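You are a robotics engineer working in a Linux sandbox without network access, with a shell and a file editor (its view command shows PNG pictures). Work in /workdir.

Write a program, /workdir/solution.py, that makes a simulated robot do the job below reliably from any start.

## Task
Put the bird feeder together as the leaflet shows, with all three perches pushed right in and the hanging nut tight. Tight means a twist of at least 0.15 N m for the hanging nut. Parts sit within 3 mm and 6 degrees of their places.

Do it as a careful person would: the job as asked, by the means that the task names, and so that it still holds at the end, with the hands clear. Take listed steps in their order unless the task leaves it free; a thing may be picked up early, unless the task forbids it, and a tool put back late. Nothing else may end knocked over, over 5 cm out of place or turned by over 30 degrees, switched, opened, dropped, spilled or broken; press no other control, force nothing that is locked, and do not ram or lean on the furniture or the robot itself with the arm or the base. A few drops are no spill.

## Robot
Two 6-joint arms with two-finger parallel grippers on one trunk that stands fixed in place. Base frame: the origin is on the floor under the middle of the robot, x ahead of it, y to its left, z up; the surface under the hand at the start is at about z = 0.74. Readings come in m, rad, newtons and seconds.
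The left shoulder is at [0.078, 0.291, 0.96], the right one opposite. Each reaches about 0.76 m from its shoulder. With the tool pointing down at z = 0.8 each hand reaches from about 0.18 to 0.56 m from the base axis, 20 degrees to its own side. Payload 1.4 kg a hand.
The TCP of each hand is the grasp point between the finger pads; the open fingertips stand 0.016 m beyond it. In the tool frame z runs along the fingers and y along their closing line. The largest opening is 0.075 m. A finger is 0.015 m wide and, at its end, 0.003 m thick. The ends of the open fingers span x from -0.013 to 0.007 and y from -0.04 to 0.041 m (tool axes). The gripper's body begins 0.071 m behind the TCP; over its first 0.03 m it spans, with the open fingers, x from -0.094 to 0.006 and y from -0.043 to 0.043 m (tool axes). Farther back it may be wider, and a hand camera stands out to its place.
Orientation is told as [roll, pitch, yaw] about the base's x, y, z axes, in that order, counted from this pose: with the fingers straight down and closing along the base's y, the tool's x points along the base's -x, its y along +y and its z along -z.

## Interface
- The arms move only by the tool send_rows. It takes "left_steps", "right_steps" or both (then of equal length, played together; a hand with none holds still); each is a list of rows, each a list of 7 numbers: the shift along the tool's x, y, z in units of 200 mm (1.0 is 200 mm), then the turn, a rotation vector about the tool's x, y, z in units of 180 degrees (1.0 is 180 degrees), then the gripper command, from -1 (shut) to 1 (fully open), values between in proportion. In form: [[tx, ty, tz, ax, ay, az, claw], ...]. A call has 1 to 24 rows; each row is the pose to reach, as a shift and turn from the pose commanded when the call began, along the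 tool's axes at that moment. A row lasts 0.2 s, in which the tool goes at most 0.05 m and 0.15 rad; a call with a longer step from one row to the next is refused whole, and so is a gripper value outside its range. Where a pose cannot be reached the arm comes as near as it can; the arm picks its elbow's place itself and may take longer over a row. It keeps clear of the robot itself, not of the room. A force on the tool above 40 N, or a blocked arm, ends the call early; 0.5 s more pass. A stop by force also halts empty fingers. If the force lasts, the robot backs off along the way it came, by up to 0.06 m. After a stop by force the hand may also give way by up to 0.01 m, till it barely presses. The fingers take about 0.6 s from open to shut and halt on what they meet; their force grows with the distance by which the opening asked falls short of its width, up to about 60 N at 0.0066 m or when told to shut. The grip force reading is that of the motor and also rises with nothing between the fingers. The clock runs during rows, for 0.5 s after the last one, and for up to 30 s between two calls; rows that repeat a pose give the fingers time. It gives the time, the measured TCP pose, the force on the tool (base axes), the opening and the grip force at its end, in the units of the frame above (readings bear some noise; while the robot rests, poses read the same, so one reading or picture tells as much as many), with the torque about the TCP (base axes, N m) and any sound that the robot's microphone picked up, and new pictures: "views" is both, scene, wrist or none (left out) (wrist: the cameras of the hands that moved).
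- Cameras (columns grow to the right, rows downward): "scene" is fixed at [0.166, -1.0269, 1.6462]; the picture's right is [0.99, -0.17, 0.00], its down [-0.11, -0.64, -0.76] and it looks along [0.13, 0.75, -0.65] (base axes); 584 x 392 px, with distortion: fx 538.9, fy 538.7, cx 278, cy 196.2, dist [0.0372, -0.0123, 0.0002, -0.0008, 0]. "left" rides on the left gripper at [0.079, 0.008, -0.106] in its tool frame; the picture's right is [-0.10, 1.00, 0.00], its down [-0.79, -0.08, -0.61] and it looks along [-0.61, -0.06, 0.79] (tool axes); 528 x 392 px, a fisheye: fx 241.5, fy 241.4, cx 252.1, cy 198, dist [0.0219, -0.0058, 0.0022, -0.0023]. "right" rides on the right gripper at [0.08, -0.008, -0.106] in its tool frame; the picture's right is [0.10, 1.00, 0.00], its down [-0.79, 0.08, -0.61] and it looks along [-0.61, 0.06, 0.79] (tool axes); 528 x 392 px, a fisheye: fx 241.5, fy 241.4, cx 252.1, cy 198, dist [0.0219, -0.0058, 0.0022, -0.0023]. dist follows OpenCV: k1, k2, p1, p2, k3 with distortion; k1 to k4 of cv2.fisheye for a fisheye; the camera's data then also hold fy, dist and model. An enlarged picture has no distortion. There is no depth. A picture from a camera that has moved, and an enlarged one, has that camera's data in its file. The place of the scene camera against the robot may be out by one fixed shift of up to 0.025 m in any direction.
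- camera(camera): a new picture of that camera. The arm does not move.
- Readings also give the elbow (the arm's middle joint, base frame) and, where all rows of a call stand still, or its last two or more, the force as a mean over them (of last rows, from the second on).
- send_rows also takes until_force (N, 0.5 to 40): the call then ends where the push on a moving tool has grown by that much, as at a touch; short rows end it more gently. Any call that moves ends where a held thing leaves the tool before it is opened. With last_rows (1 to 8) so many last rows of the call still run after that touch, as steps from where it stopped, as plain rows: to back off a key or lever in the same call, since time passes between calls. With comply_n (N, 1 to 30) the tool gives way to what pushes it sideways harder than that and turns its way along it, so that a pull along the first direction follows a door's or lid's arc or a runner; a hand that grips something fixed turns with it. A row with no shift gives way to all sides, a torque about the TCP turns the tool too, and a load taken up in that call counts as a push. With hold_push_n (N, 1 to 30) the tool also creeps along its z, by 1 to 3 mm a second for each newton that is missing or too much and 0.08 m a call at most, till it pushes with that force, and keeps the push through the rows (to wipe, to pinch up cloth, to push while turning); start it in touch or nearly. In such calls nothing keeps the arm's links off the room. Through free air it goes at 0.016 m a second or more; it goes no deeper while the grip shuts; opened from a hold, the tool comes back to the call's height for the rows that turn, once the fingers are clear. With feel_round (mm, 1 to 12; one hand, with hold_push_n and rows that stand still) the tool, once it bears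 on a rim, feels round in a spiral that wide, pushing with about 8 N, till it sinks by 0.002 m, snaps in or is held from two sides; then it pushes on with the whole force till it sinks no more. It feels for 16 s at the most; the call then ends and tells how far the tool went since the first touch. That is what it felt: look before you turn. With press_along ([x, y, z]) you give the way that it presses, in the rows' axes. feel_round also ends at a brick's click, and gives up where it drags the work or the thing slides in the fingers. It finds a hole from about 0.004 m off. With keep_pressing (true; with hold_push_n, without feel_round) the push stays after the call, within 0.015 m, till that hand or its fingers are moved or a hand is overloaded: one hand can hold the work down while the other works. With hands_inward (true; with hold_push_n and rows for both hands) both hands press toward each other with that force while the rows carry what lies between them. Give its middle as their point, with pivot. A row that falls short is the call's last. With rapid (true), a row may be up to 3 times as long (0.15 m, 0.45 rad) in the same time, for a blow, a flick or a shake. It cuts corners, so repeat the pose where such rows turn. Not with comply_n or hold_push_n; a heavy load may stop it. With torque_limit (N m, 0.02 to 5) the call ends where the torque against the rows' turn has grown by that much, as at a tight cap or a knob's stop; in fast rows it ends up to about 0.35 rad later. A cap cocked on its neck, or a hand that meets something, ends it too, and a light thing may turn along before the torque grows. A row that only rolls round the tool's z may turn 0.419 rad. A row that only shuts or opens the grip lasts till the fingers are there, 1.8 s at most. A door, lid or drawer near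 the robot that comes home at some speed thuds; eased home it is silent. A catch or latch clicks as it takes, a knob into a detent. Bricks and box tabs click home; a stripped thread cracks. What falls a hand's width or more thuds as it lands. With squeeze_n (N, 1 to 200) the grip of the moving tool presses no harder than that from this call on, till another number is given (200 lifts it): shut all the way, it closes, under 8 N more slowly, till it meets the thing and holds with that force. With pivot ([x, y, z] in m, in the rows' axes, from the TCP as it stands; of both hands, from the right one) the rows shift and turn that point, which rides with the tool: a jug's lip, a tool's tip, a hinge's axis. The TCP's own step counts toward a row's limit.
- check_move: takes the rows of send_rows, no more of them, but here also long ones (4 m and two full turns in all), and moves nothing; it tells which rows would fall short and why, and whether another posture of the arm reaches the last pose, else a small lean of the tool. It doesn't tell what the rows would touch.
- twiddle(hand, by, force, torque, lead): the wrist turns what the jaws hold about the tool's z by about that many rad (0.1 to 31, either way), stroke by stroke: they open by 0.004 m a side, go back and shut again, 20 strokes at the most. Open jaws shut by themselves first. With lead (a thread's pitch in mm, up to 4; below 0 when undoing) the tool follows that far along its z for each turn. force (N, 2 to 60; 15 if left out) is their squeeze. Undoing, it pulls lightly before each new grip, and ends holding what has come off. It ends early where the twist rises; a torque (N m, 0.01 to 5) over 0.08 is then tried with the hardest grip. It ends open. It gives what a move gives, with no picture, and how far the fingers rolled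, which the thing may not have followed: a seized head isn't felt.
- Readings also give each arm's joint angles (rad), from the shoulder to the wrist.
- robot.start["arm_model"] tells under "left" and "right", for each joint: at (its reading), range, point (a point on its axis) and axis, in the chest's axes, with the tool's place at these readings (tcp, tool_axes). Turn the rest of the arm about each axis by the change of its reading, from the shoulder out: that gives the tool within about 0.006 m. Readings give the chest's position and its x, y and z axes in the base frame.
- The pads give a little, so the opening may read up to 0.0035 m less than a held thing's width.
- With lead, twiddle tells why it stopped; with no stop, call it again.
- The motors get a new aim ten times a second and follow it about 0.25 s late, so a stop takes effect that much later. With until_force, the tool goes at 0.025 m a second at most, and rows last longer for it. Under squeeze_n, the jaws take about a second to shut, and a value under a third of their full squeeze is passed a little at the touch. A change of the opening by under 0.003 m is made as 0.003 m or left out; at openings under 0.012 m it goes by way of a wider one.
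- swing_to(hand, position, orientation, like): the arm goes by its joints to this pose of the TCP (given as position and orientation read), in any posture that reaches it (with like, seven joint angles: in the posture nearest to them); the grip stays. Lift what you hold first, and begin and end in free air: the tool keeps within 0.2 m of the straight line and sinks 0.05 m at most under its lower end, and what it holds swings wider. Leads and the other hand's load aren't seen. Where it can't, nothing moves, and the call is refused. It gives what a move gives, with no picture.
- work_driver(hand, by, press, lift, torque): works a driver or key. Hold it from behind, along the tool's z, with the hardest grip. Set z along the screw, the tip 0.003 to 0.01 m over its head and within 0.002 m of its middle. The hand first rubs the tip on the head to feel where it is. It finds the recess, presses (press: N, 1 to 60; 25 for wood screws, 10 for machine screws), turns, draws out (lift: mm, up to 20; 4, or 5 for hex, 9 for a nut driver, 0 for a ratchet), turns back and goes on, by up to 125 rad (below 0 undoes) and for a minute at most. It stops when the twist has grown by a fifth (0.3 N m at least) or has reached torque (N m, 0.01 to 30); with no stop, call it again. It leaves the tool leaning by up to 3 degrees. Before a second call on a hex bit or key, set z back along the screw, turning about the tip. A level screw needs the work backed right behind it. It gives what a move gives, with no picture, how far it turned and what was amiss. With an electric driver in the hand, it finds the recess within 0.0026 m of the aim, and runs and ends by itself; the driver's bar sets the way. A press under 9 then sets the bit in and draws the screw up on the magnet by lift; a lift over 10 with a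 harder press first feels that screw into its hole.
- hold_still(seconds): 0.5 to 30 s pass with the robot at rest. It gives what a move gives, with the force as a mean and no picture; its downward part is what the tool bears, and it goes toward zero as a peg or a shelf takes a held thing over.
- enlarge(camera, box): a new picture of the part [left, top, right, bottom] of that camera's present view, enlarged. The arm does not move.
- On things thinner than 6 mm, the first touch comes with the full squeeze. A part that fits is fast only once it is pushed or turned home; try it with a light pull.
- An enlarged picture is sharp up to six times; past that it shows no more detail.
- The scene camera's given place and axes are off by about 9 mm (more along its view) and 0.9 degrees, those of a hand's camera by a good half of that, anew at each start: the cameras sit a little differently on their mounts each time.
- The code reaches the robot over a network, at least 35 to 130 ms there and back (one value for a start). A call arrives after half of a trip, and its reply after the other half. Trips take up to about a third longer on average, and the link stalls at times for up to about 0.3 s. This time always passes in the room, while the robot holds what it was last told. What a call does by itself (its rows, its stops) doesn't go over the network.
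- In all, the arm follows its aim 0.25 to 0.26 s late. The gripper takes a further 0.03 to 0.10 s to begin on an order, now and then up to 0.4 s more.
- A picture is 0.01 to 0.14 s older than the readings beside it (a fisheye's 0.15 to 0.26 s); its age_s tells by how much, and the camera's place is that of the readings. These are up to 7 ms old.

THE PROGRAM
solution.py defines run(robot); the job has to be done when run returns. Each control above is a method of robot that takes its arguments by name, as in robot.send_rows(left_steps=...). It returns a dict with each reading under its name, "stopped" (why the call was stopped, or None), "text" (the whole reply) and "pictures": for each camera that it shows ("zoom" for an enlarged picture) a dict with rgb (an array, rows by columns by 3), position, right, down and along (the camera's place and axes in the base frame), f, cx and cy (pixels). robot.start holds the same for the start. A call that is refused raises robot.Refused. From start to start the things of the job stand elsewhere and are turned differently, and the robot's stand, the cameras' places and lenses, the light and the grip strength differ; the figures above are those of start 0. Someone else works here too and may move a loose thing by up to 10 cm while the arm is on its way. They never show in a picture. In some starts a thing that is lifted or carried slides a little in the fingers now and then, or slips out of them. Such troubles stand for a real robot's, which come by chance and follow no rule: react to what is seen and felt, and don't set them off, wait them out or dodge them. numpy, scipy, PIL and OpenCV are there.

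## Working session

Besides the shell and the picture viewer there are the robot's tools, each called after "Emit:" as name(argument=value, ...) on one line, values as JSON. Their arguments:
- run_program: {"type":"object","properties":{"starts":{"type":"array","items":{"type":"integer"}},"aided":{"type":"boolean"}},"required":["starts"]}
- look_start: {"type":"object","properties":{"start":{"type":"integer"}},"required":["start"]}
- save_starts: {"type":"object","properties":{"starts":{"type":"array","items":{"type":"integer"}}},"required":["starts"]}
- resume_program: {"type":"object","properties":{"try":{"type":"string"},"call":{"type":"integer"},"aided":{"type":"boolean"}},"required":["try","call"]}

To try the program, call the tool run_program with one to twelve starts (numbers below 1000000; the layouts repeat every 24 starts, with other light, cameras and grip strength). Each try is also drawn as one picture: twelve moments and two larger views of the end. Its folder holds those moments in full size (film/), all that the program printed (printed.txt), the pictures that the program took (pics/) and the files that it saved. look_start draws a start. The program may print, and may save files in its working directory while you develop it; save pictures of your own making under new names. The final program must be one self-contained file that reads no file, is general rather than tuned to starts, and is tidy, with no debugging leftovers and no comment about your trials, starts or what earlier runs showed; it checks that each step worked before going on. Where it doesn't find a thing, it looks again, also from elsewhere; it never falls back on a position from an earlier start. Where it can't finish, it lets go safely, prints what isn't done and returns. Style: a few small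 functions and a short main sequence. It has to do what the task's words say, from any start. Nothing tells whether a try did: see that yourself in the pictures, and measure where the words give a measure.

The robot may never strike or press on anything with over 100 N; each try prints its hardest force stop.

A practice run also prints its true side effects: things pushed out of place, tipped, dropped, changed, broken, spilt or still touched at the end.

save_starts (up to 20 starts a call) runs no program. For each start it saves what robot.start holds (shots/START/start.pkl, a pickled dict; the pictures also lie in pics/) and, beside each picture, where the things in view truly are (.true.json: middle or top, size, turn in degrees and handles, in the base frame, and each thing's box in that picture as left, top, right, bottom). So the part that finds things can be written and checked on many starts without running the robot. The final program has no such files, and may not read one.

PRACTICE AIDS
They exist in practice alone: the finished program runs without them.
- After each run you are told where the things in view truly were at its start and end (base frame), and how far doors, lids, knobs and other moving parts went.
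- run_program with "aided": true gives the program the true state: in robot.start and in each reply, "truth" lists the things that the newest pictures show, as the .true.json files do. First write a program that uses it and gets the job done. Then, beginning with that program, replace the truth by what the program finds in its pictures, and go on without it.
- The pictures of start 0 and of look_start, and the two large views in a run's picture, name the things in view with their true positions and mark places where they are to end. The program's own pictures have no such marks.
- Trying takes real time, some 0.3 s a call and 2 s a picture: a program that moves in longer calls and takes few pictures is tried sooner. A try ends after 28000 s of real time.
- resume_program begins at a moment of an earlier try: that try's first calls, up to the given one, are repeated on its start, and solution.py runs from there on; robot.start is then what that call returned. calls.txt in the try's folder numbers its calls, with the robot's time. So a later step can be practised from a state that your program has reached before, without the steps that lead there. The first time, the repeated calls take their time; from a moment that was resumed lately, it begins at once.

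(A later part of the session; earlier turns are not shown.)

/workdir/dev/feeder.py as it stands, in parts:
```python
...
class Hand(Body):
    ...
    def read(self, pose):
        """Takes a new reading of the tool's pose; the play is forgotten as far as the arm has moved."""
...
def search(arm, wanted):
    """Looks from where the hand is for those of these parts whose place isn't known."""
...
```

```bash
cd /workdir && cat src/a_geometry.py | sed -n 95,292p
```

```text
def lever(offset):
    """Turns a twist about one point into the same twist about a point at this offset."""
    matrix = np.eye(6)
    matrix[:3, 3:] = np.cross(offset, np.eye(3))
    return matrix


def both(pose):
    """The pose's rotation, for both halves of a twist."""
    return np.kron(np.eye(2), pose[:3, :3])


def spread(*sigmas):
    """Covariance of a twist from six deviations in millimetres and degrees."""
    return np.diag((array(sigmas) * np.repeat([MM, DEG], 3)) ** 2)


def best(choices):
    """Of tuples that begin with a mark, the one with the highest."""
    return max(choices, key=lambda choice: choice[0])


def angles(count):
    return np.arange(count) * 2 * pi / count


def along(first, last, count):
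    return first + (last - first) * (np.arange(count)[:, None] + 0.5) / max(count, 1)


# ---------------------------------------------------------------- drawings

class Lathe:
    """A solid of revolution from its (radius, height) outline, drawn counter-clockwise."""

    def __init__(self, outline, pose=SAME):
        self.pose, self.back = pose, inv(pose)
        self.a = array(outline, float) * MM
        self.b = np.roll(self.a, -1, 0)
        self.normal = unit(self.b - self.a)[:, ::-1] * [1, -1]
        self.real = self.a[:, 0] + self.b[:, 0] > 0

    def edges(self, eye, step):
        """Points on rims and silhouettes, their tangents and outward directions, and which are sharp."""
        eye = apply(self.back, eye)
        bearing, found = np.arctan2(eye[1], eye[0]), []
        for a, b, n, before, real in zip(self.a, self.b, self.normal, np.roll(self.normal, 1, 0), self.real):
            if a[0] > 0:
                t = bearing + angles(int(np.clip(2 * pi * a[0] / step, 12, 120)))
                out, bisector = np.c_[np.cos(t), np.sin(t), 0 * t], unit(n + before)
                found.append((out * a[0] + Z * a[1], np.cross(Z, out), out * bisector[0] + Z * bisector[1],
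                              np.full(len(t), n @ before < 0.9)))
            cosine = (a[0] - n[1] * (eye[2] - a[1]) / n[0]) / (norm(eye[:2]) + 1e-9) if abs(n[0]) > 1e-3 else 2
            if real and abs(cosine) < 1:
                p = along(a, b, int(norm(b - a) / step + 0.6))
                for t in bearing + np.arccos(cosine) * array([1, -1]):
                    out, one = array([np.cos(t), np.sin(t), 0]), np.ones((len(p), 1))
                    found.append((p[:, :1] * out + p[:, 1:] * Z, one * (Z * n[0] - out * n[1]),
                                  one * (out * n[0] + Z * n[1]), np.ones(len(p), bool)))
        points, tangents, outward, sharp = map(np.concatenate, zip(*found))
        return apply(self.pose, points), tangents @ self.back[:3, :3], outward @ self.back[:3, :3], sharp

    def hit(self, eye, rays):
        """How far along each ray the solid is first met, in ray lengths."""
        p, d = apply(self.back, eye), rays @ self.pose[:3, :3]
        a, b, n = self.a[self.real], self.b[self.real], self.normal[self.real]
        nr, nz = n.T
        k, m = (a * n).sum(1) - nz * p[2], nz * d[:, 2:]
        dd, pd, pp = (d[:, :2] ** 2).sum(1)[:, None], (d[:, :2] @ p[:2])[:, None], p[:2] @ p[:2]
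        with np.errstate(all="ignore"):
            root = nr * np.sqrt(k * k * dd + 2 * k * m * pd + m * m * pp - nr * nr * (pp * dd - pd * pd))
            t = (np.stack([root, -root]) - nr * nr * pd - k * m) / (nr * nr * dd - m * m)
            r, z = np.sqrt(pp + 2 * t * pd + t * t * dd) - a[:, 0], p[2] + t * d[:, 2:] - a[:, 1]
            within = (z * nr >= r * nz) & (z * nr - r * nz <= norm(b - a)) & (abs(r * nr + z * nz) < 1e-6)
            return np.where(within & (t > 0), t, np.inf).min((0, 2))


class Hull:
    """A convex solid from its corners."""

    def __init__(self, corners, pose=SAME):
        corners = apply(pose, array(corners, float) * MM)
        hull = ConvexHull(corners)
        self.planes, normal = hull.equations, hull.equations[:, :3]
        self.lines = [(*corners[np.delete(face, k)], unit(normal[i] + normal[j]), normal[i] @ normal[j] < 0.85)
                      for i, face in enumerate(hull.simplices) for k, j in enumerate(hull.neighbors[i])
                      if j > i and normal[i] @ normal[j] < 0.9999]

    def edges(self, eye, step):
        found = []
        for a, b, outward, sharp in self.lines:
            p = along(a, b, int(norm(b - a) / step + 0.6))
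            one = np.ones((len(p), 1))
            found.append((p, one * unit(b - a), one * outward, np.full(len(p), sharp)))
        return tuple(map(np.concatenate, zip(*found)))

    def hit(self, eye, rays):
        slope = rays @ self.planes[:, :3].T
        with np.errstate(all="ignore"):
            t = -(self.planes[:, :3] @ eye + self.planes[:, 3]) / slope
        near, far = np.where(slope < 0, t, -np.inf).max(1), np.where(slope > 0, t, np.inf).min(1)
        return np.where((near < far) & (near > 0), near, np.inf)


def box(xs, ys, zs):
    return [(x, y, z) for x in xs for y in ys for z in zs]


def first_hit(solids, pose, eye, rays):
    eye, rays = apply(inv(pose), eye), rays @ pose[:3, :3]
    return np.min([solid.hit(eye, rays) for solid in solids], 0)


class Kind:
    """What is known of a part: its drawing, cylinders round it, how its colour stands out from grey,
    its pose at rest, the tilts at which it may lie after a fall, the turn after which it repeats,
    the height at which its drawing is cut off, and the radius in pixels up to which that is true to it."""

    def __init__(self, name, solids, bulk, colour, rest=SAME, falls=(), period=0.0, clear=False, cut=-1.0, detail=200):
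        self.name, self.solids, self.colour, self.bulk = name, solids, array(colour), [cylinder(*c) for c in bulk]
        self.rest, self.falls, self.period, self.clear, self.cut = rest, array(falls) * DEG, period, clear, cut
        self.detail = detail
        self.skin = np.concatenate([cylinder_points(*c[:4]) for c in self.bulk])
        self.middle = (self.skin.min(0) + self.skin.max(0)) / 2 * Z
        self.radius = norm(self.skin - self.middle).max()

    def lying(self, tilt):
        """The pose at this tilt in which it touches the ground below its middle."""
        pose = spin(Y, tilt) @ frame(-self.middle)
        outline = np.vstack([solid.edges(X, 2 * MM)[0] for solid in self.solids])
        return shift(Z, -apply(pose, outline)[:, 2].min()) @ pose


def cylinder(radius, low, high, pose=SAME, bore=-1000):
    return pose, radius * MM, low * MM, high * MM, bore * MM


def cylinder_points(pose, radius, low, high):
    t = angles(int(radius / 0.003) + 4)
    heights = np.linspace(low, high, int((high - low) / 0.02) + 2)
    return apply(pose, array([(radius * np.cos(a), radius * np.sin(a), z) for a in t for z in heights]))


THIRDS = spin(Z, angles(3))
LYING = spin(Y, pi / 2)
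FLOOR, ROD_TOP = 13.5 * MM, 182 * MM
SOCKETS, PORTS = (THIRDS @ shift(Z, height * MM) @ LYING for height in (24, 41))
EYE = shift(Z, 27.6 * MM) @ LYING

DISH = Kind("dish",
            [Lathe([(0, 0), (65.5, 0), (68.4, 24.2), (72.8, 24.2), (72.8, 24.3), (68.4, 24.3), (62.7, 13.5),
                    (0, 13.5)]),
             Lathe([(0, 13.5), (3, 13.5), (3, 180.8), (1.8, 182), (0, 182)])]
            + [Hull(box((31, 43.7), (s * 3.6, s * 8.5), (13.5, 19.2)) + box((31, 43.7), (s * 5.5,), (20.8,)), third)
               for third in THIRDS for s in (1, -1)],
            [(73, 0, 13), (73, 13, 22, SAME, 62), (3, 13, 182)], (0, 1.12, 0.1), period=2 * pi / 3)
CONE = Kind("cone", [Lathe([(3.6, 0), (19, 0), (19, 12), (6.5, 27), (3.6, 27)])],
            [(19, 0, 14), (13, 14, 27)], (0, -0.53, 2.27), falls=(0, 90, 130, 180))
COLLAR = Kind("collar",
              [Lathe([(20.4, 0), (28, 0), (28, 50), (23.8, 50), (23.8, 57), (22.8, 59), (20.3, 59)])]
              + [Lathe([(0, 24), (7.9, 24), (7.9, 48), (5.5, 48), (4, 46.5), (4, 29), (0, 29)], s) for s in SOCKETS]
              + [Lathe([(0, 26), (7, 26), (7, 28.7), (5.5, 28.7), (5.5, 28.4), (0, 28.4)], port) for port in PORTS]
              + [Hull(box((25, 43.8), (-2.6, 2.6), (0, 20)), third) for third in THIRDS],
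              [(28, 0, 50), (24, 50, 59)] + [(8, 27, 48, s) for s in SOCKETS], (0, 1.36, 0.06),
              falls=(0, -30, -90, 180), period=2 * pi / 3)
PERCH = Kind("perch", [Lathe([(0, 0), (2.8, 0), (4, 1.2), (4, 18), (6, 18), (6, 72), (4, 74), (0, 74)])],
             [(6, 0, 74)], (0.8, -0.45, 0.69), shift(Z, 14 * MM) @ LYING @ shift(Z, -37 * MM), (90, 72, 108), 2 * pi)
TUBE = Kind("tube", [Lathe([(24.4, 0), (27.3, 0), (27.3, 85), (24.4, 85)])], [(27.5, 0, 85)], (0, 0.19, -0.04),
            falls=(0, 90), clear=True, detail=80)
ROOF = Kind("roof", [Lathe([(3.4, 0), (55, 0), (55, 1.9), (28.8, 13), (12.6, 18), (12.6, 32.7), (3.4, 32.7)])],
            [(55, 0, 6), (42, 6, 13), (28, 13, 18), (13, 18, 33)], (0, -1.37, 1.41), falls=(0, 25, 144, 180))
NUT = Kind("nut",
           [Lathe([(3.4, 0), (12, 0), (12.9, 1), (12.9, 11), (12, 12), (8.85, 12), (8.85, 14), (7.1, 16), (3.4, 16)]),
            Lathe(np.c_[11.85 + 2.55 * np.cos(angles(16)), 2.55 * np.sin(angles(16))], EYE)],
           [(13, 0, 14), (14.5, -2.6, 2.6, EYE)], (0, -0.55, 1.34),
           shift(Z, 9 * MM) @ spin(Y, 110 * DEG) @ shift(Z, -21 * MM), (110, 0), 2 * pi, detail=120)
CRADLES = Kind("cradles", [], [(11, z, z + 6, shift(X, 9 * MM)) for z in (20, 60.5)], (0, 0, 0))
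LUGS = Kind("lugs", DISH.solids[2:], [(44, 13.5, 21)], (0, 0, 0), period=DISH.period)
ROD = Kind("rod", [Lathe([(0, -41), (2.95, -41), (2.95, -1), (1.9, 0), (0, 0)])], [(3, -40, 0)], (0, 0, 0), cut=-0.04)
TIPS = Kind("fingertips",
            [Hull(box((6, -6), (s * 37.5, s * 39.8), (16,)) + box((6,), (s * 37.5, s * 44.9), (-11.4,))
                  + box((-26.9,), (s * 37.5, s * 39.8), (-11.4,))) for s in (1, -1)],
            [(18, -46, 46, spin(X, pi / 2))], (-1, 0, 0), cut=-0.011)

# The hand, drawn a little too large for what it hides, and as spheres (x, y, z, radius) for what it may touch.
FINGER = [Hull(box((-10, 9), (-1, 4), (18,)) + box((-44, 9), (-1, 17), (-32,))),
          Hull(box((-44, 9), (0, 17), (-32,)) + box((-96, 9), (0, 31), (-58, -72)))]
FINGERS = {1: FINGER, -1: [Hull(box((-10, 9), (1, -4), (18,)) + box((-44, 9), (1, -17), (-32,))),
                           Hull(box((-44, 9), (0, -17), (-32,)) + box((-96, 9), (0, -31), (-58, -72)))]}
PALM = [Hull(box((-96, 9), (-46, 46), (-68, -100))), Hull(box((-78, -10), (-34, 34), (-100, -210))),
        Hull(box((62, 106), (-24, 24), (-112, -134)))]
FINGER_BALLS = array([(-4, 2, 13, 3), (4, 2, 13, 3), (-7, 2, 3, 4), (3, 2, 3, 4), (-14, 4, -9, 6), (1, 4, -9, 6),
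                      (-23, 6, -22, 9), (-2, 6, -22, 9), (-37, 10, -38, 12), (-5, 10, -38, 12), (-82, 14, -62, 13),
                      (-57, 14, -56, 15), (-32, 14, -56, 15), (-8, 14, -58, 15)]) * MM
PALM_BALLS = array([(x, y, -87, 18) for x in (-77, -44, -11) for y in (-27, 0, 27)]
                   + [(-44, 0, -125, 33), (-44, 0, -166, 42), (0, 0, -128, 8), (20, 0, -125, 8), (40, 0, -122, 8),
                      (58, 0, -119, 8), (85, 0, -114, 25)]) * MM
```

```bash
cd /workdir && for d in runs/095_start* runs/084_start* runs/085_start*; do [ -f $d/log.txt ] || continue; n=$(grep -n "plan tube" $d/log.txt | head -1 | cut -d: -f1); [ -z "$n" ] && continue; echo "== $d"; sed -n "$n,+200p" $d/log.txt | awk '/seat tube/{print; exit} /see . tube|sink/{print}' | tail -n +4 | head -14 | cut -c12-120; done | head -150
```

```text
== runs/095_start144
 see L tube ok agree 0.90 chi 3.9 size 80 vs 0.52 [-12.6  15.4  -0.4  -0.3   0.1   0.1] 1.7s
 see L tube ok agree 0.90 chi 0.0 size 80 vs 0.53 [-0.5  0.  -0.2 -0.2  0.2  0. ] 1.1s
 see L tube ok agree 0.89 chi 1.7 size 80 [ 2.3 -0.8 -0.4  0.1 -0.2  1.6] 0.3s
 see L tube ok agree 0.88 chi 1.1 size 80 [ 0.5  0.9  0.2  0.3 -0.1 -0.3] 0.6s
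 see L tube ok agree 0.90 chi 4.0 size 80 [-0.6  1.4  0.1  0.2  0.1  1.4] 0.6s
 see L tube ok agree 0.82 chi 0.9 size 80 [ 0.5  0.7  1.6  0.  -0.2 -0. ] 0.2s
 see L tube ok agree 0.79 chi 0.5 size 80 [-0.   0.3 -0.   0.3 -0.2 -0. ] 0.7s
 see L tube ok agree 0.80 chi 0.1 size 80 [ 0.  -0.2 -0.   0.   0.  -0. ] 0.5s
 see R tube ok agree 0.59 chi 2.3 size 80 [-0.3  0.4 -0.4 -0.1 -0.  -0. ] 0.2s
    sink from [ 0.4  0.1 74.5 -0.4 -0.5  0.2] doubt 0.71
    sink want 68.5 [ 0.7  0.4 70.3  0.  -0.1 -0.2] [-0.4, -0.6, 1.1]
    sink want 61.5 [ 1.   0.5 63.5  0.1 -0.3  0.2] [-1.4, 0.2, 3.8]
 see L tube ok agree 0.82 chi 2.3 size 80 [-0.   1.   0.7  1.2  0.7 -0. ] 0.8s
    seat tube [-0.5  0.1  0.6]
== runs/095_start147
 see L tube ok agree 0.78 chi 0.3 size 80 [-0.3 -0.3  0.1 -0.2  0.4 -0. ] 0.4s
 see L tube ok agree 0.78 chi 0.1 size 80 [ 0.2  0.2 -0.1  0.2 -0.1  0. ] 0.5s
 see R tube ok agree 0.75 chi 13.2 size 80 [-2.8 -1.1  0.4  0.3 -0.5  0. ] 0.9s
    sink from [-0.2  0.1 75.7  0.7 -0.8 -0.3] doubt 1.43
    sink want 69.7 [ 1.8 -3.7 72.2 -0.3 -0.4 -0.3] [-0.2, 0.0, 1.8]
    sink want 63.7 [ 3.9 -4.7 71.5 -0.5 -1.1 -0. ] [-1.2, -1.0, 6.0]
    sink failed
    sink from [-2.9 -0.3 64.4 -0.1  1.3  0.2] doubt 1.64
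    sink want 61.5 [ 0.  -0.4 63.3  0.3 -0.1 -0.5] [-0.4, 0.9, 2.0]
 see L tube ok agree 0.91 chi 1.3 size 80 [ 0.9 -0.1  0.5  0.1  0.4 -0. ] 0.2s
    seat tube [ 0.2 -0.4  0.6]
== runs/095_start149
 see L tube ok agree 0.80 chi 3.4 size 80 [ 2.1 -0.5 -0.8 -0.5 -2.2  0. ] 0.3s
 see L tube ok agree 0.82 chi 0.0 size 80 [-0.2  0.1  0.1  0.1  0.1  0. ] 0.2s
 see R tube ok agree 0.85 chi 6.4 size 80 [ 0.1 -0.9 -1.  -0.3 -0.2  0. ] 0.3s
    sink from [-0.2 -0.6 76.1  0.3  0.5  0.2] doubt 0.52
    sink want 70.1 [ 1.1 -0.7 70.7  0.1  0.1 -0.2] [-0.1, -0.9, 0.2]
    sink want 64.1 [ 0.2 -0.6 63.2  0.2  0.3  0. ] [0.1, -0.2, 2.6]
 see L tube ok agree 0.85 chi 1.6 size 80 [-0.4  0.8  0.1 -0.1  0.1  0. ] 0.3s
    seat tube [ 0.6  0.3 -0.1]
== runs/095_start151
 see L tube ok agree 0.83 chi 0.3 size 80 [-0.1 -0.1  0.1  0.4  0.   0. ] 0.2s
 see L tube ok agree 0.71 chi 1.0 size 80 [ 0.1  0.8 -0.4 -0.3  0.1  0. ] 0.4s
 see R tube ok agree 0.62 chi 3.3 size 80 [-0.2  0.6 -0.2  0.6 -0.2  0.1] 0.5s
    sink from [-0.2  0.  75.5 -0.8  0.   0.5] doubt 0.79
    sink want 69.5 [-1.6  0.2 70.5  0.3 -0.1 -0.1] [-2.2, -0.4, 0.1]
    sink want 61.5 [ 0.2  0.7 63.2 -0.1  0.3 -0.1] [1.2, 0.5, 3.3]
 see L tube ok agree 0.92 chi 0.3 size 80 [-0.3 -0.1 -0.2 -0.2  0.1 -0. ] 0.3s
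    seat tube [ 0.  -0.3 -0.2]
== runs/095_start152
 see L tube ok agree 0.73 chi 10.7 size 80 [-0.3 -2.6 -3.1 -1.   0.1  0. ] 0.2s
 see L tube ok agree 0.70 chi 0.3 size 80 [-0.2 -0.6 -0.3 -0.2  0.2 -0. ] 0.2s
 see R tube ok agree 0.80 chi 5.7 size 80 [-0.5 -0.2 -0.7 -0.1 -0.1  0.1] 0.8s
    sink from [-1.1  0.7 77.1  0.9  0.3 -0.6] doubt 0.81
    sink want 71.1 [-0.  -0.9 71.9  0.3 -0.1 -0. ] [-0.4, 0.7, 0.9]
    sink want 65.1 [-0.2  0.6 68.1  0.4  0.3  0.2] [0.5, 0.1, -0.2]
    sink want 61.5 [-1.   0.5 62.7  0.4  0.1 -0.1] [-0.1, 0.3, 2.5]
 see L tube ok agree 0.75 chi 1.2 size 80 [-0.3  0.9  0.4 -0.3 -0.2  0. ] 0.3s
    seat tube [-0.3 -0.3  0.2]
== runs/095_start154
 see L tube ok agree 0.69 chi 0.1 size 80 [ 0.1  0.1  0.   0.  -0.  -0. ] 0.4s
 see L tube ok agree 0.62 chi 1.9 size 80 [-0.1  1.6 -0.4 -0.1 -0.1 -0. ] 0.7s
 see R tube ok agree 0.80 chi 5.3 size 80 [ 0.1 -0.7 -0.8 -0.3  0.1 -0.1] 0.4s
    sink from [ 0.4  0.5 75.  -0.6 -0.3  0.6] doubt 0.73
    sink want 69.0 [-0.7  0.6 71.   0.2 -0.2 -0. ] [-0.7, -0.3, 1.5]
    sink want 61.5 [-0.3  1.4 63.1  0.  -0.3 -0.1] [-0.7, 1.2, 3.9]
 see L tube ok agree 0.74 chi 4.4 size 80 [ 0.6  0.1  1.   2.7  0.3 -0. ] 0.7s
    seat tube [0.1 0.5 1. ]
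== runs/095_start155
 see L tube ok agree 0.72 chi 0.5 size 80 [-0.1  0.   0.2  0.4  0.2 -0. ] 0.2s
 see L tube ok agree 0.70 chi 0.1 size 80 [ 0.2 -0.1 -0.  -0.1 -0.2  0. ] 0.7s
 see R tube ok agree 0.98 chi 5.5 size 80 [-0.6  0.9 -0.6  0.5  0.1 -0. ] 0.4s
    sink from [-0.4 -0.3 75.6  0.1  0.4 -0.4] doubt 0.75
    sink want 69.6 [-0.1 -0.9 68.6 -0.3  0.1  0.1] [0.4, -0.3, 0.3]
    sink want 63.6 [-0.2 -0.7 63.1 -0.3 -0.1  0.3] [-0.6, -0.2, 3.7]
 see L tube ok agree 0.82 chi 2.7 size 80 [-0.5  0.9  0.7  1.8  0.5  0. ] 1.0s
    seat tube [-0.2 -0.3  0.6]
== runs/095_start156
 see L tube ok agree 0.86 chi 1.4 size 80 [-0.3  1.9  0.2  0.3  0.1  0. ] 0.5s
 see L tube ok agree 0.84 chi 16.0 size 80 [-1.   6.5  1.   5.1  0.7 -0.2] 0.6s
 see R tube NO agree 0.32 chi 0.4 size 80 [-0.1  0.   0.3  0.  -0.  -0. ] 0.7s
 see R tube ok agree 0.77 chi 1.3 size 80 [-0.3 -1.7 -7.3 -2.3  0.1 -0.7] 0.5s
    sink from [-0.3 -0.5 76.5 -0.  -0.1  0.7] doubt 3.18
    sink want 70.5 [ 0.5  0.6 69.9 -0.  -0.   0. ] [-1.2, -0.5, 0.3]
    sink want 64.5 [ 0.1 -0.2 67.2  0.1 -0.   0.1] [0.1, 0.3, 5.2]
    sink want 61.5 [-0.   1.5 66.8  0.1  0.1 -0.2] [-1.3, 0.3, 5.4]
    sink failed
    sink from [ 0.5  1.6 67.6 -0.  -0.1 -0. ] doubt 3.21
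    sink want 61.5 [-0.6  0.1 66.8  0.1  0.3 -0.1] [-0.8, 0.2, 4.4]
    sink failed
    sink from [-0.7  2.  75.8  0.4  0.4 -0.2] doubt 3.22
    sink want 69.8 [ 0.4  2.6 71.1  0.3  0.1  0.1] [0.5, 0.8, 0.1]
== runs/095_start157
 see L tube ok agree 0.80 chi 0.1 size 80 [ 0.1 -0.1  0.  -0.1  0.   0. ] 0.2s
 see L tube ok agree 0.80 chi 0.1 size 80 [-0.2  0.1  0.1  0.  -0.  -0. ] 0.2s
 see R tube ok agree 0.97 chi 3.2 size 80 [ 0.7 -0.4 -0.7 -0.1 -0.4  0. ] 0.3s
    sink from [ 0.6  0.2 74.8  0.2  0.  -0. ] doubt 0.72
    sink want 68.8 [ 1.4  0.6 69.9 -0.1 -0.1  0.3] [-0.5, 1.6, 0.2]
    sink want 61.5 [ 0.8 -0.7 63.2 -0.1 -0.2 -0.1] [-0.2, 0.8, 3.4]
 see L tube ok agree 0.87 chi 0.5 size 80 [-0.3 -0.3 -0.3 -0.1 -0.1  0. ] 0.3s
    seat tube [-0.1 -0.4 -0.3]
== runs/095_start160
 see R tube ok agree 0.84 chi 1.5 size 80 [ 1.2  1.4 -0.2  0.7 -0.7  0. ] 0.6s
 see R tube ok agree 0.81 chi 0.2 size 80 [ 0.3  0.4 -0.   0.2 -0.1  0. ] 0.7s
 see L tube ok agree 0.86 chi 2.3 size 80 [-0.5 -0.3 -0.3 -0.3  0.2  0. ] 0.7s
    sink from [-0.3  0.2 75.   0.1  0.2  0.8] doubt 0.72
    sink want 69.0 [-1.2 -0.2 71.3 -0.3  0.1 -0.5] [0.9, -1.2, 4.6]
    sink want 61.5 [-3.7 -1.3 70.5 -0.4  0.9 -0.3] [-1.3, -0.3, 6.7]
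    sink failed
    sink from [ 2.2  0.5 64.   0.6 -0.6  0.2] doubt 0.89
    sink want 61.5 [-0.2 -1.  62.4 -0.1  0.2 -0.1] [0.0, -0.2, 1.4]
 see R tube ok agree 0.90 chi 0.0 size 80 [ 0.  -0.1 -0.2  0.2  0.1 -0. ] 0.3s
    seat tube [-0.   0.  -0.2]
== runs/095_start161
 see L tube ok agree 0.84 chi 0.1 size 80 [ 0.1  0.1  0.1 -0.  -0.1 -0. ] 0.7s
 see L tube ok agree 0.86 chi 0.1 size 80 [-0.1  0.1 -0.  -0.   0.1 -0. ] 0.4s
 see R tube NO agree 0.47 chi 1.8 size 80 [-0.  -0.  -0.5 -0.1 -0.   0. ] 0.3s
 see R tube ok agree 0.61 chi 2.6 size 80 [-0.2  1.3  0.5  9.6 -0.2 -0.6] 0.4s
    sink from [ 0.9  0.2 77.3  0.3 -0.1 -0.5] doubt 3.07
    sink want 71.3 [ 0.1 -0.3 68.9 -0.2  0.2  0.1] [0.6, 0.5, 0.1]
    sink want 65.3 [ 0.8  2.9 68.1  0.7 -0.2 -0.2] [-1.4, 1.1, 3.8]
    sink want 61.5 [ 3.4  4.9 67.5  1.  -0.7  0.1] [-1.8, 0.8, 4.4]
    sink failed
    sink from [ 2.   3.3 67.3  0.7 -0.3 -0.5] doubt 3.09
    sink want 61.5 [ 4.   5.  67.5  1.3 -0.7 -0.5] [-0.6, 0.6, 3.9]
    sink failed
    sink from [ 1.7 -0.6 76.   0.2 -0.3  0.4] doubt 3.09
    sink want 70.0 [ 4.2  1.9 74.   0.9 -0.4 -0. ] [0.6, 0.8, 2.6]
== runs/095_start167
 see L tube ok agree 0.83 chi 0.2 size 80 [-0.   0.2  0.   0.2 -0.1 -0. ] 0.3s
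 see L tube ok agree 0.75 chi 0.3 size 80 [ 0.2  0.2 -0.  -0.2 -0.2 -0. ] 0.9s
 see R tube ok agree 0.89 chi 9.8 size 80 [-0.6 -0.4 -1.1 -0.1  0.1  0. ] 0.5s
    sink from [ 0.3 -0.  76.   0.1 -0.5  0. ] doubt 0.79
    sink want 70.0 [ 1.2 -0.6 70.6  0.  -0.2 -0.3] [-1.1, 0.4, -0.9]
    sink want 64.0 [-0.7 -0.3 62.7 -0.4  0.  -0. ] [-0.4, 0.8, 3.3]
 see L tube ok agree 0.87 chi 0.4 size 80 [-0.1  0.5 -0.3 -0.4 -0.2  0. ] 0.2s
    seat tube [-0.2 -0.1 -0.3]
```

```bash
cd /workdir && cat src/b_belief.py
```

```text
# ---------------------------------------------------------------- what is believed

class Body:
    """Something with a pose, kept in its parent's frame, and with six errors in the filter."""
    size = 6

    def __init__(self, belief, parent=None, local=SAME):
        self.belief, self.parent, self.local = belief, parent, local
        self.errors = belief.add(self)

    @property
    def pose(self):
        return self.local if self.parent is None else self.parent.pose @ self.local

    def jacobian(self):
        """The twist of this body for each error in the filter."""
        result = np.zeros((6, len(self.belief.cov)))
        result[:, self.errors] = np.eye(6)
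        if self.parent is None:
            return result
        offset = self.pose[:3, 3] - self.parent.pose[:3, 3]
        return both(self.parent.pose) @ result + lever(offset) @ self.parent.jacobian()

    def seen_from(self, other):
        return self.jacobian() - lever(self.pose[:3, 3] - other.pose[:3, 3]) @ other.jacobian()

    def correct(self, change):
        self.local = nudge(self.local, change)

    def place(self, parent, local, doubt, pivot=None):
        """Forgets what was known, and takes this pose with this covariance."""
        self.parent, self.local = parent, local
        self.belief.cov[self.errors] = self.belief.cov[:, self.errors] = 0
        self.loosen(doubt, pivot)

    def loosen(self, doubt, pivot=None):
        """Adds a covariance, which may be given about a pivot: a pose in the parent's frame."""
        change = np.eye(self.size) if pivot is None else lever(self.local[:3, 3] - pivot[:3, 3]) @ both(pivot)
        self.belief.cov[self.errors, self.errors] += change @ doubt @ change.T

    def attach(self, parent):
        """Lets the body ride on another, or on nothing, from now on, from where it is."""
        change = np.eye(len(self.belief.cov))
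        change[self.errors] = both(parent.pose).T @ self.seen_from(parent) if parent else self.jacobian()
        self.belief.cov = change @ self.belief.cov @ change.T
        self.parent, self.local = parent, inv(parent.pose) @ self.pose if parent else self.pose


class Belief:
    """An extended Kalman filter over the errors of all bodies."""

    def __init__(self):
        self.bodies, self.cov = [], np.zeros((0, 0))

    def add(self, body):
        self.bodies.append(body)
        self.cov = np.pad(self.cov, (0, body.size))
        return slice(len(self.cov) - body.size, len(self.cov))

    def update(self, jacobian, doubt, twist, information):
        """Takes in a twist that was fitted under the prior `doubt`, with the information that the fit added."""
        cross = self.cov @ jacobian.T
        change = cross @ solve(doubt, twist)
        self.cov = self.cov - cross @ solve(np.eye(6) + information @ doubt, information) @ cross.T
        self.cov = (self.cov + self.cov.T) / 2 + np.diag((0.05 * change) ** 2)
        for body in self.bodies:
            body.correct(change[body.errors])


class Part(Body):
    def __init__(self, belief, kind, parent=None, local=SAME):
        super().__init__(belief, parent, local)
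        self.kind, self.picked_at = kind, None
        self.known = self.strayed = self.seated = False

    @property
    def middle(self):
        return apply(self.pose, self.kind.middle)

    def rest(self, x, y, yaw, off):
        """Takes the part to rest on the board about here."""
        lean = 0.05 if self.kind.rest is SAME else 3
        height = {PERCH: 4, NUT: 1}.get(self.kind, 0.1)
        self.place(None, frame((x, y, BOARD), Z * yaw) @ self.kind.rest,
                   spread(off, off, height, lean, lean, 10 if self.kind.period else 0.1))
        self.known = True

    def rest_again(self, off):
        """Takes the part to rest on the board below where it was last believed."""
        self.rest(*spot_of(self.pose, self.kind), off)

    def lose(self):
        """Notes that the part is not where it was believed, and may have fallen."""
        self.rest_again(30)
        self.known, self.strayed = False, len(self.kind.falls) > 0

    def rides_on(self, body):
        return self is body or self.parent is body or isinstance(self.parent, Part) and self.parent.rides_on(body)


def spot_of(pose, kind):
    """The x, y and yaw of a part that rests on the board."""
    x, y, _ = pose[:3, 0 if kind.rest is SAME else 2]
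    return array([*apply(pose, kind.middle)[:2], np.arctan2(y, x)])


def turned(axis, start, end):
    return np.arctan2(np.cross(start, end) @ axis, (start * end).sum(-1) - (start @ axis) * (end @ axis))


class Linkage:
    """The six joints of an arm as the robot itself reckons them."""

    def __init__(self, start, side):
        model, real = start["arm_model"][side], [0, 1, 3, 4, 5, 6]
        chest, origin = array(start["chest axes"]), array(start["chest position"])
        self.zero, self.limits = array(model["at"])[real], array(model["range"])[real]
        self.points, self.axes = array(model["point"])[real] @ chest + origin, unit(array(model["axis"])[real] @ chest)
        self.tool = frame(array(model["tcp"]) @ chest + origin,
                          Rotation.from_matrix((array(model["tool_axes"]) @ chest).T).as_rotvec())
        to_wrist = np.linalg.lstsq(np.c_[self.axes[4], -self.axes[5]], self.points[5] - self.points[4], rcond=None)[0]
        self.wrist = self.points[4] + to_wrist[0] * self.axes[4]
        self.ahead = np.cross(self.axes[1], Z)

    def links(self, joints):
        """How far each link has moved from where it was at the zero readings."""
        moves = frame(self.points, self.axes * (joints - self.zero)[..., None]) @ frame(-self.points)
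        for k in range(1, 6):
            moves[..., k, :, :] = moves[..., k - 1, :, :] @ moves[..., k, :, :]
        return moves

    def forward(self, joints):
        return self.links(joints)[..., 5, :, :] @ self.tool

    def inverse(self, pose):
        """The joint angles, elbow up, for a pose of the tool; not a number where it is too far."""
        move, across = pose @ inv(self.tool), self.axes[1]
        wrist = move[..., :3, :3] @ self.wrist + move[..., :3, 3]
        swing = turned(Z, self.ahead, wrist - self.points[0])
        rest = rot(np.multiply.outer(-swing, Z)) @ move[..., :3, :3]
        pointing = rest @ self.axes[5]
        pitch = turned(across, np.cross(across, self.axes[5]), np.cross(across, pointing))
        rest = rot(np.multiply.outer(-pitch, across)) @ rest
        bend = turned(self.axes[4], self.axes[5], rest @ self.axes[5])
        rest = rot(np.multiply.outer(-bend, self.axes[4])) @ rest
        roll = turned(self.axes[5], across, rest @ across)
        shoulder, elbow, knuckle, hand = (complex((p - self.points[0]) @ self.ahead, p[2])
                                          for p in (*self.points[1:4], self.wrist))
        goal = norm((wrist - self.points[0])[..., :2]) + 1j * wrist[..., 2] - (hand - knuckle) * np.exp(-1j * pitch)
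        a, b, c = abs(elbow - shoulder), abs(knuckle - elbow), abs(goal - shoulder)
        with np.errstate(invalid="ignore"):
            upper = (goal - shoulder) / c * a * np.exp(1j * np.arccos((a * a + c * c - b * b) / (2 * a * c)))
            lift = -np.angle(upper / (elbow - shoulder))
            fold = -np.angle((goal - shoulder - upper) / (knuckle - elbow)) - lift
            joints = self.zero + np.stack([swing * self.axes[0, 2], lift, fold, pitch - lift - fold, bend, roll], -1)
            return self.limits.mean(1) + wrap(joints - self.limits.mean(1))

    def screws(self, joints, point):
        """The twist at this point of the tool for a turn of each joint."""
        moves = self.links(joints)
        axes = (moves[..., :3, :3] @ self.axes[..., None])[..., 0]
        through = (moves[..., :3, :3] @ self.points[..., None])[..., 0] + moves[..., :3, 3]
        point = moves[..., 5, :3, :3] @ apply(self.tool, point) + moves[..., 5, :3, 3]
        return np.concatenate([np.cross(axes, point[..., None, :] - through), axes], -1)


class Hand(Body):
    """Where a hand truly is. Its errors: shift of the base, joint offsets, sag, and play that changes with moves."""
    size = 21
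    OFFSETS, SAG, PLAY = slice(3, 9), slice(9, 15), slice(15, 21)
    PLAY_SIZE = array([0.08, 0.08, 0.08, 0.15, 0.15, 0.2]) * DEG
    WEIGHT_AT = array([-0.044, 0, -0.11])

    def __init__(self, belief, start, side):
        super().__init__(belief)
        self.side, self.linkage = side, Linkage(start, side)
        self.joints, self.gap = self.linkage.zero, OPEN
        self.values = np.zeros(self.size)
        self.values[self.SAG] = array([0, 0, 0, 3.5, 4, 0]) * DEG
        self.forget()
        self.camera, self.tips = Body(belief), Part(belief, TIPS, self)
        self.lens = Picture(start["pictures"][side])
        self.mount = inv(tool_pose(start, side)) @ self.lens.read_pose
        self.camera.place(self, self.mount, spread(3, 3, 5, 0.5, 0.5, 0.5), self.mount)

    def forget(self):
        """Doubts all that has been learnt of the arm's errors."""
        self.loosen(np.diag(np.r_[0.01, 0.008, 0.008, array([0.7, 0.7, 0.7, 3.5, 1.2, 3, 0, 2, 2, 2, 2, 1]) * DEG,
                                  self.PLAY_SIZE] ** 2))

    def allow_play(self):
        """Allows that the arm is a good deal off in its present posture."""
        self.loosen(np.diag(np.r_[np.zeros(self.PLAY.start), 5 * self.PLAY_SIZE] ** 2))

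    def load(self, joints):
        return -self.linkage.screws(joints, self.WEIGHT_AT)[..., 2]

    def bias(self, joints):
        return self.values[self.OFFSETS] + self.values[self.PLAY] + self.values[self.SAG] * self.load(joints)

    def pose_at(self, joints):
        return frame(self.values[:3]) @ self.linkage.forward(joints + self.bias(joints))

    def joints_for(self, pose):
        """The readings at which the hand truly is at this pose."""
        true = self.linkage.inverse(frame(-self.values[:3]) @ pose)
        return true - self.bias(np.nan_to_num(true) - self.values[self.OFFSETS])

    @property
    def pose(self):
        return self.local

    def jacobian(self):
        screws = self.linkage.screws(self.joints + self.bias(self.joints), np.zeros(3)).T
        result = np.zeros((6, len(self.belief.cov)))
        result[:, self.errors] = np.c_[np.eye(6)[:, :3], screws, screws * self.load(self.joints), screws]
        return result

    def correct(self, change):
        self.values = self.values + change
        self.local = self.pose_at(self.joints)

    def read(self, pose):
        """Takes a new reading of the tool's pose; the play is forgotten as far as the arm has moved."""
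        joints = self.linkage.inverse(pose)
        if np.isfinite(joints).all():
            play = np.arange(len(self.belief.cov))[self.errors][self.PLAY]
            kept = np.exp(-abs(joints - self.joints).max() / 0.3)
            self.belief.cov[play] *= kept
            self.belief.cov[:, play] *= kept
            self.belief.cov[play, play] += (1 - kept ** 2) * self.PLAY_SIZE ** 2
            self.values[self.PLAY] *= kept
            self.joints = joints
        self.local = self.pose_at(self.joints)

    def solids(self):
        return [(FINGERS[s], self.pose @ shift(Y, s * self.gap / 2)) for s in (1, -1)] + [(PALM, self.pose)]


def tool_pose(readings, side):
    turn = Rotation.from_euler("xyz", readings[side + "_orientation"]).as_rotvec()
    return frame(readings[side + "_position"], turn) @ FINGERS_DOWN
```

```bash
cd /workdir && cat > dev/othereye.py <<'EOF'
import glob,re,sys
for d in sorted(glob.glob('runs/0[89][0-9]_start*')):
    try: L=open(d+'/log.txt').read().split('\n')
    except: continue
    held=None
    for i,l in enumerate(L):
        m=re.search(r'> grasp (\w+) (\w+)',l)
        if m: held=(m.group(1)[0].upper(),m.group(2))
        if '> let_go' in l or '!!' in l: held=None
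        m=re.search(r'see (\w) (\w+) NO',l)
        if m and held and m.group(1)!=held[0] and m.group(2)==held[1] and not re.search(r'see %s %s NO'%(m.group(1),m.group(2)),L[i-1]):
            fails=0
            for k in range(i,min(i+200,len(L))):
                if 'sink failed' in L[k]: fails+=1
                if '> let_go' in L[k] or '!!' in L[k]: break
            print(d[5:],l[:6],held, l[22:50].strip(),'|',L[i+1][12:95].strip(),'| fails',fails)
EOF
python3 dev/othereye.py | head -80
```

```text
095_start156  453   ('L', 'tube') NO agree 0.32 chi 0.4 size | see R tube ok agree 0.77 chi 1.3 size 80 [-0.3 -1.7 -7.3 -2.3  0.1 -0.7] 0.5s | fails 6
095_start161  417   ('L', 'tube') NO agree 0.47 chi 1.8 size | see R tube ok agree 0.61 chi 2.6 size 80 [-0.2  1.3  0.5  9.6 -0.2 -0.6] 0.4s | fails 24
095_start161  472   ('L', 'tube') NO agree 0.35 chi 4.1 size | see R tube ok agree 0.59 chi 3.0 size 80 [-1.3  3.8  6.6 -1.9  6.3 -0.8] 0.2s | fails 16
095_start161  480   ('L', 'tube') NO agree 0.34 chi 1.1 size | see R tube NO agree 0.51 chi 2.4 size 80 [-3.7  2.8 -2.8  6.6 -0.2 -0.6] 0.2s | fails 16
095_start161  527   ('L', 'tube') NO agree 0.33 chi 2.7 size | see R tube NO agree 0.41 chi 1.5 size 80 [-1.9  4.7 -0.7  0.3 -3.  -5.1] 0.3s | fails 8
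```

```bash
cd /workdir && sed -i "s#runs/0\[89\]\[0-9\]_start\*#runs/0[4-9][0-9]_start*#" dev/othereye.py && python3 dev/othereye.py | head -80
```

```text
050_start10  287   ('R', 'perch') h NO agree 0.00 chi 0.0 size | reply send_rows None ['stops so far: 2'] | fails 0
050_start10  308   ('R', 'perch') h NO agree 0.00 chi 0.0 size | see L collar ok agree 0.71 chi 1.9 size 200 [ 0.1  0.8 -0.7  0.1 -0.1 -0.1] 0.7s | fails 0
050_start10  331   ('R', 'perch') h NO agree 0.00 chi 0.0 size | see L collar ok agree 0.72 chi 2.7 size 200 [ 0.7  0.3 -0.6  0.  -0.1 -0. ] 0.6s | fails 0
050_start10  338   ('R', 'perch') h NO agree 0.00 chi 0.0 size | reply send_rows None ['right hand out of reach, approached as far as the arm can: | fails 0
050_start10  359   ('R', 'perch') h NO agree 0.00 chi 0.0 size | see L collar ok agree 0.76 chi 2.2 size 200 [ 0.5  0.7 -0.3 -0.  -0.  -0.1] 0.5s | fails 0
050_start10  555   ('R', 'perch') h NO agree 0.00 chi 0.2 size | reply send_rows None ['stops so far: 2'] | fails 0
050_start10  577   ('R', 'perch') h NO agree 0.00 chi 0.0 size | see L collar ok agree 0.81 chi 1.5 size 200 [-0.   0.3 -0.8 -0.1 -0.1 -0.1] 0.4s | fails 0
050_start10  600   ('R', 'perch') h NO agree 0.00 chi 0.0 size | see L collar ok agree 0.79 chi 2.9 size 200 [-0.6  0.2 -0.4 -0.1 -0.1  0. ] 0.6s | fails 0
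050_start10  607   ('R', 'perch') h NO agree 0.00 chi 0.0 size | reply send_rows None ['right hand out of reach, approached as far as the arm can: | fails 0
050_start10  628   ('R', 'perch') h NO agree 0.00 chi 0.0 size | see L collar ok agree 0.81 chi 1.7 size 200 [-0.4 -0.2 -0.5 -0.1 -0.1 -0.1] 0.6s | fails 0
061_start64  370   ('R', 'perch') h NO agree 0.46 chi 0.8 size | see L perch ok agree 0.76 chi 0.2 size 162 [-0.4  0.1 -0.5  2.1  1.8  1.2] 0.2s | fails 2
061_start64  389   ('R', 'perch') h NO agree 0.55 chi 10.6 siz | see L perch ok agree 0.75 chi 1.0 size 160 [1.1 2.7 0.7 3.8 3.9 0.3] 0.2s | fails 1
062_start64  539   ('L', 'perch') h NO agree 0.18 chi 0.6 size | see R perch ok agree 0.83 chi 8.1 size 141 [ 7.9  7.6  3.9 -1.7  2.5  0.2] 0.2s | fails 4
062_start64  558   ('L', 'perch') h NO agree 0.52 chi 36.2 siz | see R perch ok agree 0.81 chi 5.0 size 148 [ 6.6  5.4  3.6 -1.9  3.4  0.2] 0.2s | fails 2
095_start156  453   ('L', 'tube') NO agree 0.32 chi 0.4 size | see R tube ok agree 0.77 chi 1.3 size 80 [-0.3 -1.7 -7.3 -2.3  0.1 -0.7] 0.5s | fails 6
095_start161  417   ('L', 'tube') NO agree 0.47 chi 1.8 size | see R tube ok agree 0.61 chi 2.6 size 80 [-0.2  1.3  0.5  9.6 -0.2 -0.6] 0.4s | fails 24
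095_start161  472   ('L', 'tube') NO agree 0.35 chi 4.1 size | see R tube ok agree 0.59 chi 3.0 size 80 [-1.3  3.8  6.6 -1.9  6.3 -0.8] 0.2s | fails 16
095_start161  480   ('L', 'tube') NO agree 0.34 chi 1.1 size | see R tube NO agree 0.51 chi 2.4 size 80 [-3.7  2.8 -2.8  6.6 -0.2 -0.6] 0.2s | fails 16
095_start161  527   ('L', 'tube') NO agree 0.33 chi 2.7 size | see R tube NO agree 0.41 chi 1.5 size 80 [-1.9  4.7 -0.7  0.3 -3.  -5.1] 0.3s | fails 8
```

```bash
cd /workdir && cat ov.py | head -30; python3 ov.py '095_start161' 4 1.0 410 417 418 468 469 472 473 577 2>&1 | tail -3
```

```text
import sys,glob; sys.path.insert(0,'/workdir/dev')
from harness import tile,cv2
run=glob.glob('/workdir/runs/'+sys.argv[1])[0]; cols,scale=int(sys.argv[2]),float(sys.argv[3]); ims=[]
for a in sys.argv[4:]:
    f=f'{run}/m/{int(a):04d}.jpg' if a.isdigit() else (glob.glob(f'{run}/{a}')+glob.glob(f'{run}/{a}.jpg')+glob.glob(f'{run}/pics/{a}.png'))[0]
    im=cv2.imread(f)[...,::-1].copy()
    if not a.isdigit(): cv2.putText(im,a,(3,18),0,.55,(255,255,0),2)
    ims.append(im)
tile(ims,cols,scale)
```

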